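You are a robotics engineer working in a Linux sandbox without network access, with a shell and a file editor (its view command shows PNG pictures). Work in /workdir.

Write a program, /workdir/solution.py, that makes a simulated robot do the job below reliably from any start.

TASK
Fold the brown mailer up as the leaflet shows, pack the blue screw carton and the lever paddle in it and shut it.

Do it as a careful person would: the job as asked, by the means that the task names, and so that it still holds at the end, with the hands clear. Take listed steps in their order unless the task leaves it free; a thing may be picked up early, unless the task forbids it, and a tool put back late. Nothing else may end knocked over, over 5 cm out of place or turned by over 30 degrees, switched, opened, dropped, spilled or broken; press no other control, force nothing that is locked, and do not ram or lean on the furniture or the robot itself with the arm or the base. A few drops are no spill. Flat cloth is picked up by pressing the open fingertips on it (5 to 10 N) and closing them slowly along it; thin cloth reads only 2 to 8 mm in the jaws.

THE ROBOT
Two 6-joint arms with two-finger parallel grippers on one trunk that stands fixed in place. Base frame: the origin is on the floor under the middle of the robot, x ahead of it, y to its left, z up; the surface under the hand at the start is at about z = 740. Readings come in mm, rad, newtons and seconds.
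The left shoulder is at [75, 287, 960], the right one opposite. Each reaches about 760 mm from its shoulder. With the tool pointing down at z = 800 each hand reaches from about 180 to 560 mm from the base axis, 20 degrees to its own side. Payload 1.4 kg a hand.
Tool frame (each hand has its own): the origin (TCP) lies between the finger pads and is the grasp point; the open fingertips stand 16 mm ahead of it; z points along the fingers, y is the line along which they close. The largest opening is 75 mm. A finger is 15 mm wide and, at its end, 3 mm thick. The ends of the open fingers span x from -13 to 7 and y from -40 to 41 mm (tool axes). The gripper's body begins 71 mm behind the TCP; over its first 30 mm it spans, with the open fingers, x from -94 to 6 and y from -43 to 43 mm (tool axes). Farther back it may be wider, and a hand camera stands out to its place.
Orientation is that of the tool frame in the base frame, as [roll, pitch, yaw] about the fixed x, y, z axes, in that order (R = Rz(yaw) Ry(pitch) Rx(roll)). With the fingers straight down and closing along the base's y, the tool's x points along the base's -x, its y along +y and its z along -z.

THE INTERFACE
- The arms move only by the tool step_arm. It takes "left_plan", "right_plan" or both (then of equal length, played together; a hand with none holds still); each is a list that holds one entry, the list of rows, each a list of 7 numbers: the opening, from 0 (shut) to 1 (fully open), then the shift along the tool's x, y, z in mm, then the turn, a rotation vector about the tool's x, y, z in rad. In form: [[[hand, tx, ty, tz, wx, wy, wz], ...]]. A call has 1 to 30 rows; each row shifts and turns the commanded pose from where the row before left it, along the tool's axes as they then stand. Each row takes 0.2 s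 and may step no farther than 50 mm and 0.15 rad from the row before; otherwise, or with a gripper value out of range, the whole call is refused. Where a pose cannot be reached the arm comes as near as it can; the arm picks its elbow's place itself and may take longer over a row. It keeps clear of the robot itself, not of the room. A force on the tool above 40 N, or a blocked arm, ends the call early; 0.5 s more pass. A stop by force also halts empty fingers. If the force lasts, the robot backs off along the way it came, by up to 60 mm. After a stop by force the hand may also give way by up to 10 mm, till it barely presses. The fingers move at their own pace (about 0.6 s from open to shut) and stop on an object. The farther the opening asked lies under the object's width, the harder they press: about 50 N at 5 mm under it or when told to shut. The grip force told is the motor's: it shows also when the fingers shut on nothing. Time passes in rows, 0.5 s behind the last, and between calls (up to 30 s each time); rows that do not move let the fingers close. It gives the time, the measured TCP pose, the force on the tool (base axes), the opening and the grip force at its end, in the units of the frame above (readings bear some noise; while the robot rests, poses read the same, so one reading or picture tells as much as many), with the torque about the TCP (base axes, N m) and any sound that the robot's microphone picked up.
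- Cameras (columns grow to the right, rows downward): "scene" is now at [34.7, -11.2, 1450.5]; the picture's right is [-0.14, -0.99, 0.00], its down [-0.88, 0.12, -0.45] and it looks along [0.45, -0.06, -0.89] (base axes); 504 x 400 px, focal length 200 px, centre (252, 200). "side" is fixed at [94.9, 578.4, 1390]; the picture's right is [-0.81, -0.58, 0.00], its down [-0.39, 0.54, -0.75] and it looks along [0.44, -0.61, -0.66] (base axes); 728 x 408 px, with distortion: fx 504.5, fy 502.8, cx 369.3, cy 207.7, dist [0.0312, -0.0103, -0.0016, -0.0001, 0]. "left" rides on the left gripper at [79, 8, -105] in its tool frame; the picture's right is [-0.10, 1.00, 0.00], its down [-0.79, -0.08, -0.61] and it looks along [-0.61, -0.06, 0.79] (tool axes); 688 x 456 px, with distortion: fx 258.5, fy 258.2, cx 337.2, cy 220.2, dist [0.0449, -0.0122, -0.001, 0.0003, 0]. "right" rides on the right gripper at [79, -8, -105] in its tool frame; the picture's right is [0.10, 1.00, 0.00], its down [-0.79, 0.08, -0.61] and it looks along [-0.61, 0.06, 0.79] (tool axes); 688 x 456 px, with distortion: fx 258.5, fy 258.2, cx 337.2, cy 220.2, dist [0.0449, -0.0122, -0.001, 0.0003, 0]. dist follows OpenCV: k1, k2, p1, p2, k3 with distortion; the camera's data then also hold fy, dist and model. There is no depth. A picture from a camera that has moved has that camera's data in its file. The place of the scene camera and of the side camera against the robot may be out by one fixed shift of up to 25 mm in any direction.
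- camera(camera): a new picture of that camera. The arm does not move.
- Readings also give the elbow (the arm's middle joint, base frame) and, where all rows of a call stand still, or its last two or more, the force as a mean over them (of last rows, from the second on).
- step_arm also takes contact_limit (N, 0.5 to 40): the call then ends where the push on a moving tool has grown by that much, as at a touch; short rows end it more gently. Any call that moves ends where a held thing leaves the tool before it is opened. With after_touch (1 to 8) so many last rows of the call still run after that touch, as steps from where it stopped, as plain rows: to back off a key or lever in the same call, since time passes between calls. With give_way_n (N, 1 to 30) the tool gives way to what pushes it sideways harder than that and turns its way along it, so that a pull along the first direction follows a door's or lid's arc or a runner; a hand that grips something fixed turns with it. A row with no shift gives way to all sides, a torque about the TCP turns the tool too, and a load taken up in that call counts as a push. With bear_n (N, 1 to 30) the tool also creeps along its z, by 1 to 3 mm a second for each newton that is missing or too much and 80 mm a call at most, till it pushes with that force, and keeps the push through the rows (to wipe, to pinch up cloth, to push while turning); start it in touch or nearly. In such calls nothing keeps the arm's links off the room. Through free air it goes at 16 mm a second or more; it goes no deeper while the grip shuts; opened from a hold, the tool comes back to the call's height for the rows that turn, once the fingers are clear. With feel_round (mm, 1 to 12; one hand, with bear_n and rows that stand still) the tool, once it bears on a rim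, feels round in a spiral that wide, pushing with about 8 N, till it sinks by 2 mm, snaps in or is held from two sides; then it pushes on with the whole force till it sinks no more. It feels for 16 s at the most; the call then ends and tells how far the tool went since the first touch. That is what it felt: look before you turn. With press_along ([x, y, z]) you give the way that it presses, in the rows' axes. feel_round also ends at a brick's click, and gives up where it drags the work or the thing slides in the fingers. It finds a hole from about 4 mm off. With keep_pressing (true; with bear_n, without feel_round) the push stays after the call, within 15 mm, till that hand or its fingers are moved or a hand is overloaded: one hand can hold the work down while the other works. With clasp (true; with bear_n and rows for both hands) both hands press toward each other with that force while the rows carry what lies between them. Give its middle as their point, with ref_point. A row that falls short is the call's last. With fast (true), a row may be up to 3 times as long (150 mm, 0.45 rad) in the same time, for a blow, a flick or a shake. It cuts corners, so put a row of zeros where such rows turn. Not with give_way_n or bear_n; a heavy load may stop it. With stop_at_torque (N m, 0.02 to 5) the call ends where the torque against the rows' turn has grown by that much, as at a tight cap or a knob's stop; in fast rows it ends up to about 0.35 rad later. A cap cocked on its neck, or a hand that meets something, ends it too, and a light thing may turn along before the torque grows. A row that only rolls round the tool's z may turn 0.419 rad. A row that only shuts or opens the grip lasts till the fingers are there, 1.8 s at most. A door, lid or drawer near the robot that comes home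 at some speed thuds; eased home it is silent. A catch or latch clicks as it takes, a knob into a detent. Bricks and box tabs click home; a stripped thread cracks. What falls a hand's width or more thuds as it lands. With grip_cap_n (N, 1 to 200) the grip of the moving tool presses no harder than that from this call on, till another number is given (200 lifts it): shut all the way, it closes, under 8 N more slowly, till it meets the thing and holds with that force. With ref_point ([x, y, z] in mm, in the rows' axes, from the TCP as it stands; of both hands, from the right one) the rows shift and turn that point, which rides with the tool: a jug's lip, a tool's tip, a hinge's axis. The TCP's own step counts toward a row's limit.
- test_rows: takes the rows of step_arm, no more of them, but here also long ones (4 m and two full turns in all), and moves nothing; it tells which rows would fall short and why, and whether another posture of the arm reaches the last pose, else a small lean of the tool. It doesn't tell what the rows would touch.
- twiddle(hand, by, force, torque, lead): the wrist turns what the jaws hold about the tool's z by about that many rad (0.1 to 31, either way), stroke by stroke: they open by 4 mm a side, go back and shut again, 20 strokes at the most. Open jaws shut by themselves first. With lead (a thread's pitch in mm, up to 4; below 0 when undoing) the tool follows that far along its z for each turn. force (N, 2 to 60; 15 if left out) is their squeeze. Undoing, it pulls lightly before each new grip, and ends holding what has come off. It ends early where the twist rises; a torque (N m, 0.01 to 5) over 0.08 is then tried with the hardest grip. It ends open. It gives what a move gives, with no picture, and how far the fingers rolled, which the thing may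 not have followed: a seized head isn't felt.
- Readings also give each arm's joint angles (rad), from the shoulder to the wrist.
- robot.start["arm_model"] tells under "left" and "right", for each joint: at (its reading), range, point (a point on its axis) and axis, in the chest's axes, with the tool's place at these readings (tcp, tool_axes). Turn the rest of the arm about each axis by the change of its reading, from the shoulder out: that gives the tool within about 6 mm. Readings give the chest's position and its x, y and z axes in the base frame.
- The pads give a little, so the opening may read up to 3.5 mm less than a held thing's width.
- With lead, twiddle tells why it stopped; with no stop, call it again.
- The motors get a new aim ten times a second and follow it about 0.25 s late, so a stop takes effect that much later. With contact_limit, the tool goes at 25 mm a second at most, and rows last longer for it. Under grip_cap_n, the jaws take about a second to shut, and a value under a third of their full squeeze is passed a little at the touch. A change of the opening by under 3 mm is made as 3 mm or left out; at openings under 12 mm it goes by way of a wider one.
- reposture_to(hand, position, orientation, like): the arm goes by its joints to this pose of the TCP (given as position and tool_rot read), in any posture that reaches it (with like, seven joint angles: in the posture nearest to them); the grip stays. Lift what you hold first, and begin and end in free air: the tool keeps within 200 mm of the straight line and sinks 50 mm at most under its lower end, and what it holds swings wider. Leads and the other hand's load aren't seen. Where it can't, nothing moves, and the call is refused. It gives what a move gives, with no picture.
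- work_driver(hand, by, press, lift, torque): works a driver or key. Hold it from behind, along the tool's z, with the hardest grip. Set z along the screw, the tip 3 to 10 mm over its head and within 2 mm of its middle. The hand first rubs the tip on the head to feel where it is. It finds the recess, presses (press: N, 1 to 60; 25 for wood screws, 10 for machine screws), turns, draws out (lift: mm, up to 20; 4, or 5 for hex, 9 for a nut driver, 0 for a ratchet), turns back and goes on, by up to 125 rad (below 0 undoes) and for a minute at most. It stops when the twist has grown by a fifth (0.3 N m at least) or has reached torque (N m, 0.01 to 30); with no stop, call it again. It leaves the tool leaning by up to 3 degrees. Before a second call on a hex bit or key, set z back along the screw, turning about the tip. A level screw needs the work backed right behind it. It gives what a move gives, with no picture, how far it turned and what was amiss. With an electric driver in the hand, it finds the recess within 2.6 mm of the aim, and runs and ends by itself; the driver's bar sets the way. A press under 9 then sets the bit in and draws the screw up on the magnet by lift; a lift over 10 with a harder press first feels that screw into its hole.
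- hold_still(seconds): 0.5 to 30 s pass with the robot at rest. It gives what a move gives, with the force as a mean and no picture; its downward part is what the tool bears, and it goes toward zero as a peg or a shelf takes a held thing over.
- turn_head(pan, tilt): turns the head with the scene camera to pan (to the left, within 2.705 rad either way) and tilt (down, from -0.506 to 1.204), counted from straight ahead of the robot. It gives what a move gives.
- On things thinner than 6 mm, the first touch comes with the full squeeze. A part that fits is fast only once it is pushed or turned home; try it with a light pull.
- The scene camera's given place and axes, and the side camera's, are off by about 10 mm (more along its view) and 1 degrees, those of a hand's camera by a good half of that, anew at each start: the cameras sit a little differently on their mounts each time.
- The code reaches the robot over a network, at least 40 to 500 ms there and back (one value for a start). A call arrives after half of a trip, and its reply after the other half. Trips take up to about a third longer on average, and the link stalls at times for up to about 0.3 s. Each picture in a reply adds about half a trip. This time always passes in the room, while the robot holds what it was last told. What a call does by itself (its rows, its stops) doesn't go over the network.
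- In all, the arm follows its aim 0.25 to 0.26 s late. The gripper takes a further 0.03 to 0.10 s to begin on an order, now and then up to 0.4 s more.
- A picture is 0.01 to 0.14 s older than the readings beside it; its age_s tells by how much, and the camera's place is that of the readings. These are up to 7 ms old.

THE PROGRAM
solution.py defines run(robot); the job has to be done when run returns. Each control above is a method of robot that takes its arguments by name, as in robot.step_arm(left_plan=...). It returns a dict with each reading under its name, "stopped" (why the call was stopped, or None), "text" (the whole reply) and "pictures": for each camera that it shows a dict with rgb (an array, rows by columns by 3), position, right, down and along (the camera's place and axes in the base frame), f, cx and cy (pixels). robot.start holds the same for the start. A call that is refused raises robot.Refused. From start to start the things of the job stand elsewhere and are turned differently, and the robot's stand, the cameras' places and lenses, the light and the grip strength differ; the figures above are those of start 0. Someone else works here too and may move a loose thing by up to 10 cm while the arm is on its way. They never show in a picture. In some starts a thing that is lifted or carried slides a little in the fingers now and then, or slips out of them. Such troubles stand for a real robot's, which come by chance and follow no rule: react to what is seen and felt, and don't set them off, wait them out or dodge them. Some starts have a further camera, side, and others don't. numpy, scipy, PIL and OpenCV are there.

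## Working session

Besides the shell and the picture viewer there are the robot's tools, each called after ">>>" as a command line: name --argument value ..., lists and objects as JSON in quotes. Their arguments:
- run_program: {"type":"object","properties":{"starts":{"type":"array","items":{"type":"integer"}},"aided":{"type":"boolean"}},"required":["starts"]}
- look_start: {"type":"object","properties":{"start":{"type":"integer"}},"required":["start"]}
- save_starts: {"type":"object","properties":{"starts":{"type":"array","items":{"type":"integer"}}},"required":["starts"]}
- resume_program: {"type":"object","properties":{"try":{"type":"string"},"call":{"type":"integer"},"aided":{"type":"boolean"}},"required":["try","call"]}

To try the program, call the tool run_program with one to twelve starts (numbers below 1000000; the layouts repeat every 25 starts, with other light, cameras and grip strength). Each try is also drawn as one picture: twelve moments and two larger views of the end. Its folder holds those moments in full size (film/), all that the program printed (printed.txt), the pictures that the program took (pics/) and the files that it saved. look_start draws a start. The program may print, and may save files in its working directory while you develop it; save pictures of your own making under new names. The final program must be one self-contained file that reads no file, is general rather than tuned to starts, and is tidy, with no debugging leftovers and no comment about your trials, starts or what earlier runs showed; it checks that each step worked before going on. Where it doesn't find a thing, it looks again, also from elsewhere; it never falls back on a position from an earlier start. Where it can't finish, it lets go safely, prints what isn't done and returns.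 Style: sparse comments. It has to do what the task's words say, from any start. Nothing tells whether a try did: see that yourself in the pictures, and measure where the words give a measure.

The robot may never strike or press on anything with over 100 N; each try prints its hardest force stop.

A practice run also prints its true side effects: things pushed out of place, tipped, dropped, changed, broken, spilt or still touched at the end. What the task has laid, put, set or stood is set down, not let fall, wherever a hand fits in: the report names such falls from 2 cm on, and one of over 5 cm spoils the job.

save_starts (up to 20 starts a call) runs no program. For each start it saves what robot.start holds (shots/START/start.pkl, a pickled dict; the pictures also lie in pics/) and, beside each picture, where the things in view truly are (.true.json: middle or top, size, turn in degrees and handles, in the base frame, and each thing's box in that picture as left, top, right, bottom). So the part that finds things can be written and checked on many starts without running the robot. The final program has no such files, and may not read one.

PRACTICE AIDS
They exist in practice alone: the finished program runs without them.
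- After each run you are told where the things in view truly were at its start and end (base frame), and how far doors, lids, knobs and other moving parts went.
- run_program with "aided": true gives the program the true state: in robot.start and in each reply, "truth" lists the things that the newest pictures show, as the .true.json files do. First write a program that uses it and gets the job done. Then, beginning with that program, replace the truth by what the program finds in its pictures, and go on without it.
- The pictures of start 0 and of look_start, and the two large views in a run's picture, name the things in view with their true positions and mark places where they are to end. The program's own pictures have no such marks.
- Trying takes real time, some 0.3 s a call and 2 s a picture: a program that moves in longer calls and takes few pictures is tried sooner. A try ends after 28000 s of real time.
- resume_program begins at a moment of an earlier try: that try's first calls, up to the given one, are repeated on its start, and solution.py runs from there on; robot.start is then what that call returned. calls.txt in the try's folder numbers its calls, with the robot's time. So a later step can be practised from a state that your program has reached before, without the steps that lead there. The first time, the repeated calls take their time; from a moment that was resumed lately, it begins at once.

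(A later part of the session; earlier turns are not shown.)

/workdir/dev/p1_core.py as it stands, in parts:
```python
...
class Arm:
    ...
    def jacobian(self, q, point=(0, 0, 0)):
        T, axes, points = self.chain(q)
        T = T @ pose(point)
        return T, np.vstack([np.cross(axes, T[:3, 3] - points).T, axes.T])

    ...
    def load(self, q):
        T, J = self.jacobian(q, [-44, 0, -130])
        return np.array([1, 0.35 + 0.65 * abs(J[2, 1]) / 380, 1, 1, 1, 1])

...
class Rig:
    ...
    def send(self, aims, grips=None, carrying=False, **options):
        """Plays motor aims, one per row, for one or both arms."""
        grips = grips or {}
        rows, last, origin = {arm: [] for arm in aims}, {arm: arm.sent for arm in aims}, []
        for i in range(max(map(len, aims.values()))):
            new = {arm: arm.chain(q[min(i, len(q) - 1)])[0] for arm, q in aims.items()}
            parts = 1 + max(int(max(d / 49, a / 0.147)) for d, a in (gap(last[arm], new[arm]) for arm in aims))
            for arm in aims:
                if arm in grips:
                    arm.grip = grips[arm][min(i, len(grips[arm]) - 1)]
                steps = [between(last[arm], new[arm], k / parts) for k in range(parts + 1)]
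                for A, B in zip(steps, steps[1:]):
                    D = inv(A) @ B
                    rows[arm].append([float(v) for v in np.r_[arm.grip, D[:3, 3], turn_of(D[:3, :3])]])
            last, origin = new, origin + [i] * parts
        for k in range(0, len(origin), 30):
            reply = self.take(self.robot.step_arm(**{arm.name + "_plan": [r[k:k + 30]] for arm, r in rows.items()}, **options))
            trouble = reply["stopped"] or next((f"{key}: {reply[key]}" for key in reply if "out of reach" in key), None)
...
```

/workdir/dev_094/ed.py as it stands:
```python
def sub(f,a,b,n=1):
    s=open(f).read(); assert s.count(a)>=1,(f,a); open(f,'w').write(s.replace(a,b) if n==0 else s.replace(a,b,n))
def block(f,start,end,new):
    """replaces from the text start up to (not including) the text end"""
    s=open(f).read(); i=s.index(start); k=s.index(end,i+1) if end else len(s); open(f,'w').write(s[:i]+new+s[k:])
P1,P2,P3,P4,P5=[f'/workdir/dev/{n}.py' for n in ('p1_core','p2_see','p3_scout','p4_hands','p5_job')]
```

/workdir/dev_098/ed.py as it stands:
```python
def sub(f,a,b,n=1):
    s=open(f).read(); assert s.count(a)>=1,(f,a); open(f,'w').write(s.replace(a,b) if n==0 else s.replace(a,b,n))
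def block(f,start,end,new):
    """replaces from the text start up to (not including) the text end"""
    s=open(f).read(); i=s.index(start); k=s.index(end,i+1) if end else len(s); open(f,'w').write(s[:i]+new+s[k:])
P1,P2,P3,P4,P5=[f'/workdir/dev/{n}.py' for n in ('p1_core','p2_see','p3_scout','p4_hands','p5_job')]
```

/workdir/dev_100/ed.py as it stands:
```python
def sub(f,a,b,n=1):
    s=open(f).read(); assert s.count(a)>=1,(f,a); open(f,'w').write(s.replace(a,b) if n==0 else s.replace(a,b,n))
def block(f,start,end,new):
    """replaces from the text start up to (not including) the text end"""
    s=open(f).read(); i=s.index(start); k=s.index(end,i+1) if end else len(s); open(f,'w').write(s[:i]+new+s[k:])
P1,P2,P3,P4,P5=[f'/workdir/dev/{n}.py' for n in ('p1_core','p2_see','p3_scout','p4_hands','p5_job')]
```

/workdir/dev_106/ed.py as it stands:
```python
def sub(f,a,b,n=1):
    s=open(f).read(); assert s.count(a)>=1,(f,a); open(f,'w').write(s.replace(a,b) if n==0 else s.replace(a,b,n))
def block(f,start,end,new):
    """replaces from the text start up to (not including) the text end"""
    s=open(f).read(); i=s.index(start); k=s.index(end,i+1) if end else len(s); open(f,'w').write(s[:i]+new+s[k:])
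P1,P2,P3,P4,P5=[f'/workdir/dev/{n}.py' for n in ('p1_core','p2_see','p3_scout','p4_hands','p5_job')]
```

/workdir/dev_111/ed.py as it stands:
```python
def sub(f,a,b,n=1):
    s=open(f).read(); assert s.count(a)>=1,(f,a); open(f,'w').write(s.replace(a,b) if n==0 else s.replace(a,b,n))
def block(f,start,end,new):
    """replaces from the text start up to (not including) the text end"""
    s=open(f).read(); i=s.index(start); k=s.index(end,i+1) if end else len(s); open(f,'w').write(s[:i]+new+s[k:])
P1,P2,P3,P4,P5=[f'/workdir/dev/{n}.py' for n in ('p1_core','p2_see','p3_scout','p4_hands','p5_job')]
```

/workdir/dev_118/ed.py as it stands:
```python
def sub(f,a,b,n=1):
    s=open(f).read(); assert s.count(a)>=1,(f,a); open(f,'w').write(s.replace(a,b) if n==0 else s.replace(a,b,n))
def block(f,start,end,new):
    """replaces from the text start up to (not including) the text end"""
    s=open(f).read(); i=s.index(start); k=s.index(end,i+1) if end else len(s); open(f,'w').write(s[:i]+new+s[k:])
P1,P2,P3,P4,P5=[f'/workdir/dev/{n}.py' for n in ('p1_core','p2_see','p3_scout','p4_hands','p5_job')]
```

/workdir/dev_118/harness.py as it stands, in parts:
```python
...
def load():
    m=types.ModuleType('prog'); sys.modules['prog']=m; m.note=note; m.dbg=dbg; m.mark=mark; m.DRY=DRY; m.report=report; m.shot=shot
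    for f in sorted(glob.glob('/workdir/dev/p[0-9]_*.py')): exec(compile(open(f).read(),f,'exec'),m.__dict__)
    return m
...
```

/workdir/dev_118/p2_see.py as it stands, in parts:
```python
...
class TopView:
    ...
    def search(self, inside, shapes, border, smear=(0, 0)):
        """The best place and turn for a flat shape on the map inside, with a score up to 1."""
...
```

View /workdir/v/ends.jpg

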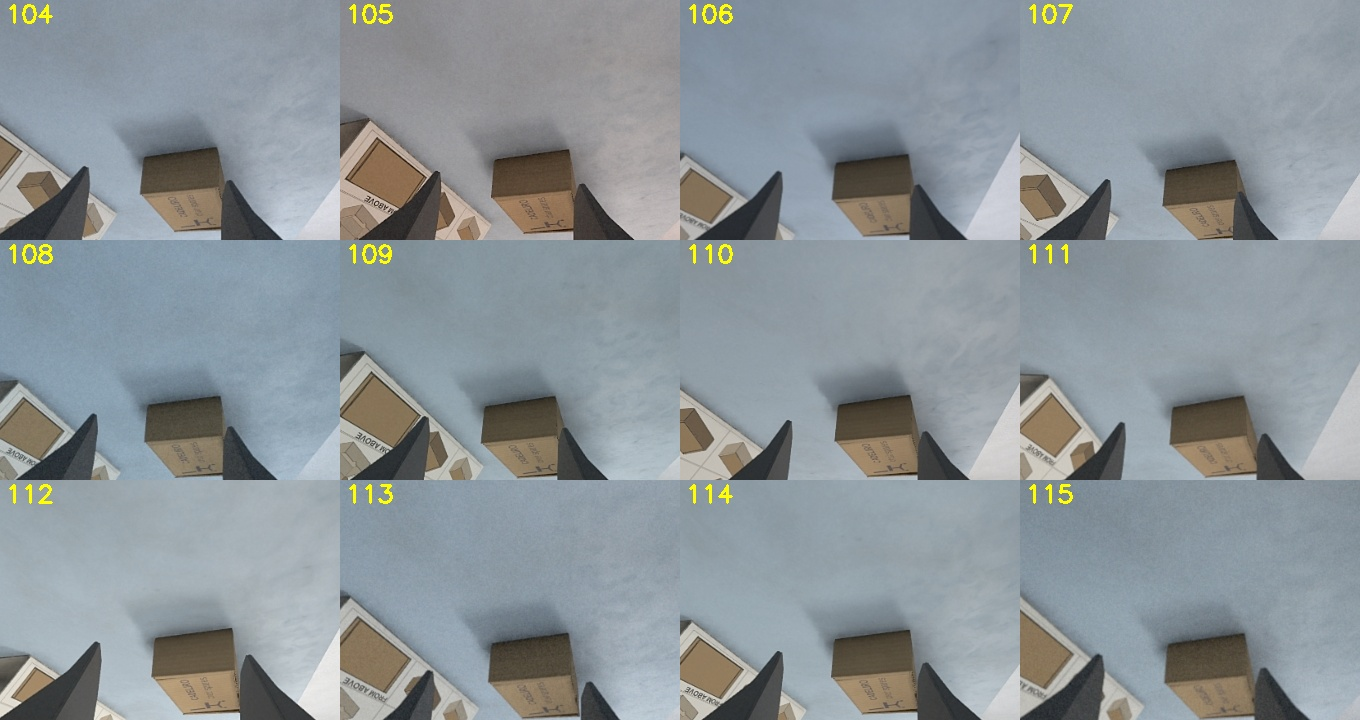

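```bash
cd /workdir; cp -r dev dev_123; python - <<'E'
import sys,glob,pickle,re
sys.path.insert(0,'dev')
from harness import *
m=load()
for s in (108,115):
    fs=sorted(glob.glob(f'runs/123_start{s}/obs_*.pkl'),key=lambda f:int(re.search(r'obs_(\d+)',f)[1]))
    L=open(f'runs/123_start{s}/log.txt').read(); c=int(re.search(r'== fold the wings.* call (\d+)',L)[1])
    for f in fs:
        n=int(re.search(r'obs_(\d+)',f)[1])
        if c-3<=n<=c+2 or f==fs[-1]:
            k=pickle.load(open(f,'rb'))[1]; print(s,n,k['lever paddle']['centre'],k['brown mailer']['centre'],k['blue screw carton']['centre'])
E
grep -n "STEP 11" -A40 runs/123_start113/log.txt | cut -c1-170 | head -48
```

```text
108 399 [417.0, -41.0, 751.0] [406.0, -4.0, 741.0] [411.0, 21.0, 753.0]
108 489 [500.0, -57.0, 751.0] [492.0, -22.0, 741.0] [492.0, 6.0, 753.0]
115 411 [397.0, -25.0, 751.0] [389.0, 9.0, 741.0] [393.0, 40.0, 753.0]
115 494 [476.0, -47.0, 751.0] [474.0, -13.0, 741.0] [469.0, 19.0, 753.0]
168:STEP 11
169-== roll the left side call 337 t 766.5
170-#340 pinched side wall | box 1 -2 0 | front=88 | tip 90 -2 27 off 0 -2 -3 F 2 2 -5 o9 g28
171-#341 slid | box -1 -3 1 |  | tip 88 -3 29 off -1 -3 -1 F -1 -0 -6 o9 g28
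172-#345 obs err [-1.5  1.1] -0.7 moved [-2.5 -3.4] -0.2 share 52  | 
173-#347 obs err [-1.2  1. ] -1.0 moved [ 0.4 -0. ] -0.3 share 68  | 
174-lift 14 25
175-plant left [ 6.7  8.4 -3.1]
176-plant left [-2.   0.4 -5. ]
177-squeeze -2.5 71.4
178-#364 stroke | box 1 -1 1 |  | tip 22 -4 19 off -9 -4 -1 F -17 -13 -27 o58 g0
179-squeeze -4.2 69.3
180-#367 stroke | box 1 -1 1 | Lbe=88 | tip 22 -4 20 off -8 -4 0 F -14 -8 -27 o54 g0
181-#370 obs err [-1.2  1. ] -1.0 moved [ 0.  -0.1] 0.0 share 71 Linner:-1/-0 | 
182-#372 obs err [-1.  1.] -1.0 moved [0.1 0. ] 0.0 share 70  | 
183-lift 14 25
184-plant left [ 5.9 12.1 -2.9]
185-plant left [-0.3 -4.6 -3.1]
186-squeeze -5.9 61.2
187-#387 stroke | box 1 -2 1 | Lbe=92 | tip 30 -3 16 off 4 -3 -2 F -15 -5 -24 o46 g0
188-#390 obs err [-1.1  1.7] -0.9 moved [-0.  -0.2] 0.1 share 71 Linner:-1/0 | 
189-#392 obs err [-1.  2.] -0.9 moved [0.1 0.2] 0.0 share 66  | 
190-lift 14 25
191-plant left [ 4.3 10.8 -3.4]
192-plant left [ 3.3 -2.2 -3.8]
193-squeeze -2.5 71.1
194-#407 stroke | box 1 -2 1 | Linner=22 Lwall top=12 | tip 25 -3 21 off -6 -3 1 F -18 -13 -27 o70 g8
195-#410 obs err [-1.1  1.9] -0.9 moved [-0.1 -0.1] 0.0 share 67 Linner:4/5 | Linner=5
196-FAILED roll the left side the side flap stays flat
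197-#417 obs err [-0.6  1.7] -0.7 moved [ 0.5 -0.1] 0.1 share 84 Linner:5/5 tuck flap:8/19 Lbe:93/92 Lfe:82/83 lid:-24/-22 | 
198-== roll the left side call 417 t 914.6
199-#420 pinched side wall | box -0 -2 1 | Rinner=96 | tip 89 -1 29 off -0 -1 -1 F 2 0 -6 o9 g23
200-#424 obs err [-1.4  1.8] -0.9 moved [-1.8  0. ] -0.1 share 72  | 
201-#426 obs err [-1.4  1.8] -1.0 moved [0. 0.] -0.1 share 70  | 
202-lift 14 25
203-plant left [ 4.6  8.4 -3.1]
204-plant left [ 1.5 -0.2 -3.1]
205-squeeze -2.5 71.2
206-#441 stroke | box 1 -2 1 | Linner=28 Lwall top=10 | tip 26 -3 21 off -5 -3 1 F -13 -7 -27 o69 g8
207-squeeze -2.5 68.6
208-#444 stroke | box 1 -2 1 | Linner=40 Lwall top=3 | tip 27 -2 20 off -3 -2 1 F -11 -5 -26 o67 g9
```

```bash
cd /workdir; cat build.py; python build.py; python -m pyflakes solution.py 2>&1 | head; grep -nE "dbg|note\(|DRY|mark\(|report\(|shot\(|open\(|pickle|truth|print" solution.py; echo ---; grep -nE "#" solution.py | grep -v -- "-----" | cut -c1-190; awk '{ if (length($0)>140) c++ } END {print c, "long lines"}' solution.py; sed -n 235,330p dev/p2_see.py
```

```text
"""build.py [out] : joins the parts into one file without the development lines"""
import re,sys,glob
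src=''.join(open(f).read() for f in sorted(glob.glob('/workdir/dev/p[0-9]_*.py'))+['/workdir/dev/run_part.py'])
out=[]
for l in src.split('\n'):
    if re.match(r'\s*(note|dbg|mark|report|shot)\(|\s*if DRY\[0\]:',l): continue
    out.append(l.replace(' or DRY[0]',''))
s='\n'.join(out).replace('except Failed as error:\n                self.let_all_go','except Failed:\n                self.let_all_go')
s=re.sub(r'\n{4,}','\n\n\n',s)
assert not re.search(r'\b(DRY|dbg|note|shot|report|mark)\b',s)
compile(s,'s','exec'); open(sys.argv[1] if sys.argv[1:] else '/workdir/solution.py','w').write(s); print(len(s.split('\n')),'lines')
1944 lines
python3.13: No module named pyflakes
1941:        print(f"Stopped: {error}. Not done:", "; ".join(dict.fromkeys(step[0] for step in steps)))
1943:        print("The mailer is folded, packed and shut.")
---
16:BENT_ELBOW = 0.9  # with a straighter elbow the joints' friction reads as a large force
17:PLATFORM = (170, 890)  # how far ahead and how high the robot's platform stands
488:# The mailer's frame: origin under the middle of its floor, x to its right, y toward the lid.
750:# hold: where along it the jaws take it; squeeze: their force; slot: its place across the box.
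815:# Where a hand looks from: the spot it looks at, its height, and the swing, lean and sway of its fingers.
872:            if min(gap(arm.goal, self.box)[0] for arm in self.arms) < 300:  # an arm hides it
894:            with suppress(Failed):  # a picture from wherever the hand has got to serves as well
968:    slips = 0  # strokes in a row that have lost a flat flap
1012:            if after < 47:  # the flap stands steep between the jaws
1301:# Where the blank's right half can be pushed: a point on its edge and the way into the card.
1305:HANDLE = 26  # degrees from which the jaws get round the front wall
1308:# The finger's way round the back wall's crease: angle and radius. It eases off before it slides inward, or the lid would buckle.
1359:        except Failed:  # it may stand square beside the jaws
1505:        self.unhand(holder, 0.25)  # a back wall that leans in keeps the rim up
1525:BACK_SAG = 14  # degrees by which the back wall leans outward
1527:# For each stroke at a back ear: how many stations to go back by, then stations of the fingertip's height, angle and radius
1528:# with the azimuth, lean and heading of the fingers.
1536:# The inner fingertip's way round a side wall's crease: u, z, lean, jaw width, pitch, along, push along u and z.
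1543:# Loads on the rim: down, inward, outward at the fingertips, and the fingers' lean.
1552:    berth = 18  # mm of extra room between a grasping hand and the robot's platform
1661:            # The hand turns well away from the standing lid.
1726:            if wing:  # the mailer twists under the push
1881:                if arm.grasp is not None:  # rising would drag the lid along
1924:WING_REST = 103  # degrees that a wing springs back to once it has been folded flat
1926:# The same for the front fingertip round the tuck flap's crease, with the other fingertip ending on the lid.
7 long lines
            i, j = np.unravel_index(match.argmax(), match.shape)
            if match[i, j] > best[0]:
                best = (match[i, j], flat(*self.points[i, j, :2], yaw))
        return best


def search_blank(picture):
    view = TopView(picture, TABLE, (50, 1000), (-750, 750), 6)
    score, place = view.search(view.tone > -0.25, OUTLINES, 18)
    return place if score > 0.6 else None


def table_edges(picture):
    """How far ahead the table begins, and how far it reaches to the left (1) and right (-1)."""
    view = TopView(picture, TABLE, (140, 720), (-900, 900), 3)
    bare = view.spread((view.tone < -0.55) & (view.light > 60), cv2.MORPH_OPEN, 9)
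    share, across = bare.mean(1), view.points[0, bare.sum(0) > 15, 1]
    return view.points[np.argmax(share > 0.4 * share.max()), 0, 0], {1: across.max(), -1: -across.min()}


def blue_and_white(view):
    grey = ~((view.tone < -0.56) | (view.tone > -0.25))
    floor = view.spread(view.spread(grey, cv2.MORPH_OPEN, 28), cv2.MORPH_DILATE, 3) > 0
    label = grey & ~floor & (view.light > 60) & (view.spread(view.tone < -0.84, cv2.MORPH_DILATE, 75) > 0)
    return view.spread((view.tone < -0.76) | label, cv2.MORPH_CLOSE, 4)


def dark(view):
    return (view.light < 0.65 * view.spread(view.light, cv2.MORPH_CLOSE, 30)) & (view.tone > -0.85) & (view.tone < -0.15)


# hold: where along it the jaws take it; squeeze: their force; slot: its place across the box.
Item = namedtuple("Item", "name width height outline looks hold squeeze slot")
CARTON = Item("screw carton", 46, 21, np.array(mirrored([(37.5, -23), (37.5, 23)])), blue_and_white, 0, 12, -30)
PADDLE = Item("lever paddle", 37, 17, np.array(mirrored([(7, -42), (8, -17), (18, 4), (18, 35), (12, 42)]))[:, ::-1], dark, 12, 20, 35)


def search_item(picture, item, x, y):
    """Where the item lies within these bounds, or None."""
    view = TopView(picture, TABLE + item.height / 2, x, y, 3 if x[1] - x[0] > 300 else 1.5)
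    ray = view.points.mean((0, 1)) - picture.place[:3, 3]
    score, place = view.search(item.looks(view), [item.outline], 9, ray[:2] / ray[2] * item.height * 0.4)
    note('search', item.name, round(score * 100), place[:2, 3], yaw_of(place))
    return place if score > 0.55 else None


def fingertip_pixels(pictures):
    """Where the two open fingertips are in a hand camera: they stay dark whatever lies behind."""
    bright = np.percentile([cv2.GaussianBlur(p.rgb.max(2).astype(np.float32), (0, 0), 0.6) for p in pictures], 60, axis=0)
    found = []
    for side in (-1, 1):
        u, v = pictures[0].project([5, side * 39.3, 14.8], pictures[0].arm.mount).astype(int)
        window = bright[v - 45:v + 60, u - 45:u + 45]
        level = (np.percentile(window[-25:], 15) + np.median(window[:25])) / 2
        _, labels = cv2.connectedComponents((window < level).astype(np.uint8))
        rows, columns = np.nonzero(labels == np.bincount(labels[-1], labels[-1] > 0).argmax())
        end = rows < rows.min() + 5
        if rows.min() == 0 or end.sum() > 60:
            return None
        found.append([u - 45 + columns[end].mean(), v - 45 + rows[end].mean()])
    return np.array(found)


def calibrate(arms, views, tips, blank):
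    """Fits both arms' errors to hand pictures of the blank, and gives the blank's place.

    A view is a picture, the camera's place in the blank's frame, and the covariance of that place.
    """
    size = len(Arm.PRIOR)
    floor = np.diag(np.array([0.6, 0.6, 0.6, 3, 3, 3]) ** 2)
    weights = [np.linalg.cholesky(np.linalg.inv(covariance + floor)).T for _, _, covariance in views]

    def split(x):
        cals = {arm: x[i * size:(i + 1) * size] for i, arm in enumerate(arms)}
        return cals, blank @ pose([x[-3], x[-2], 0], about(UP, x[-1] / 3))

    def errors(x):
        cals, origin = split(x)
        out = []
        for (picture, place, _), weight in zip(views, weights):
            D = inv(origin @ place) @ picture.arm.camera(picture.q, picture.lag, cals[picture.arm])
            out.append(weight @ np.r_[D[:3, 3], 1000 * turn_of(D[:3, :3])])
        for arm, cal in cals.items():
            picture = next(view[0] for view in views if view[0].arm is arm)
            seen = picture.project([[5, -39.3, 14.8], [5, 39.3, 14.8]], arm.mount @ nudge(cal[12:18]))
            out += [(seen - tips[arm]).ravel() / 0.5, (cal - Arm.PRIOR) / Arm.SPREAD]
        return np.concatenate(out)

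    fit = least_squares(errors, np.r_[arms[0].cal, arms[1].cal, np.zeros(3)], loss="soft_l1", f_scale=2.0, max_nfev=15)
    cals, origin = split(fit.x)
    for arm in arms:
        arm.cal = cals[arm]
    return origin
```

```bash
cd /workdir/dev; python - <<'E'
from ed import *
sub(P1,"arm.grip = grips[arm][min(i, len(grips[arm]) - 1)]","arm.grip = np.clip(grips[arm][min(i, len(grips[arm]) - 1)], 0, 1)")
E
cd ..; python build.py; cp solution.py solution_124.py; python - <<'E'
import ast,builtins,re
s=open('/workdir/solution.py').read(); t=ast.parse(s)
defs=[n.name for n in ast.walk(t) if isinstance(n,(ast.FunctionDef,ast.ClassDef))]+[x.id for n in t.body if isinstance(n,ast.Assign) for tg in n.targets for x in ast.walk(tg) if isinstance(x,ast.Name)]
print('unused:',[d for d in defs if len(re.findall(r'\b'+d+r'\b',s))<2])
for f in ast.walk(t):
    if isinstance(f,ast.FunctionDef):
        st={n.id for n in ast.walk(f) if isinstance(n,ast.Name) and isinstance(n.ctx,ast.Store)}|{a.arg for a in f.args.args}
        ld={n.id for n in ast.walk(f) if isinstance(n,ast.Name) and isinstance(n.ctx,ast.Load)}
        u=st-ld-{'_','self'}
        if u: print(f.name,u)
E
```

```text
1944 lines
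unused: ['run', '__call__']
load {'T'}
```

```bash
cd /workdir/dev; python - <<'E'
from ed import *
sub(P1,"        T, J = self.jacobian(q, [-44, 0, -130])\n","        J = self.jacobian(q, [-44, 0, -130])[1]\n")
E
cd ..; python build.py; cp solution.py solution_124.py
```

```text
1944 lines
```

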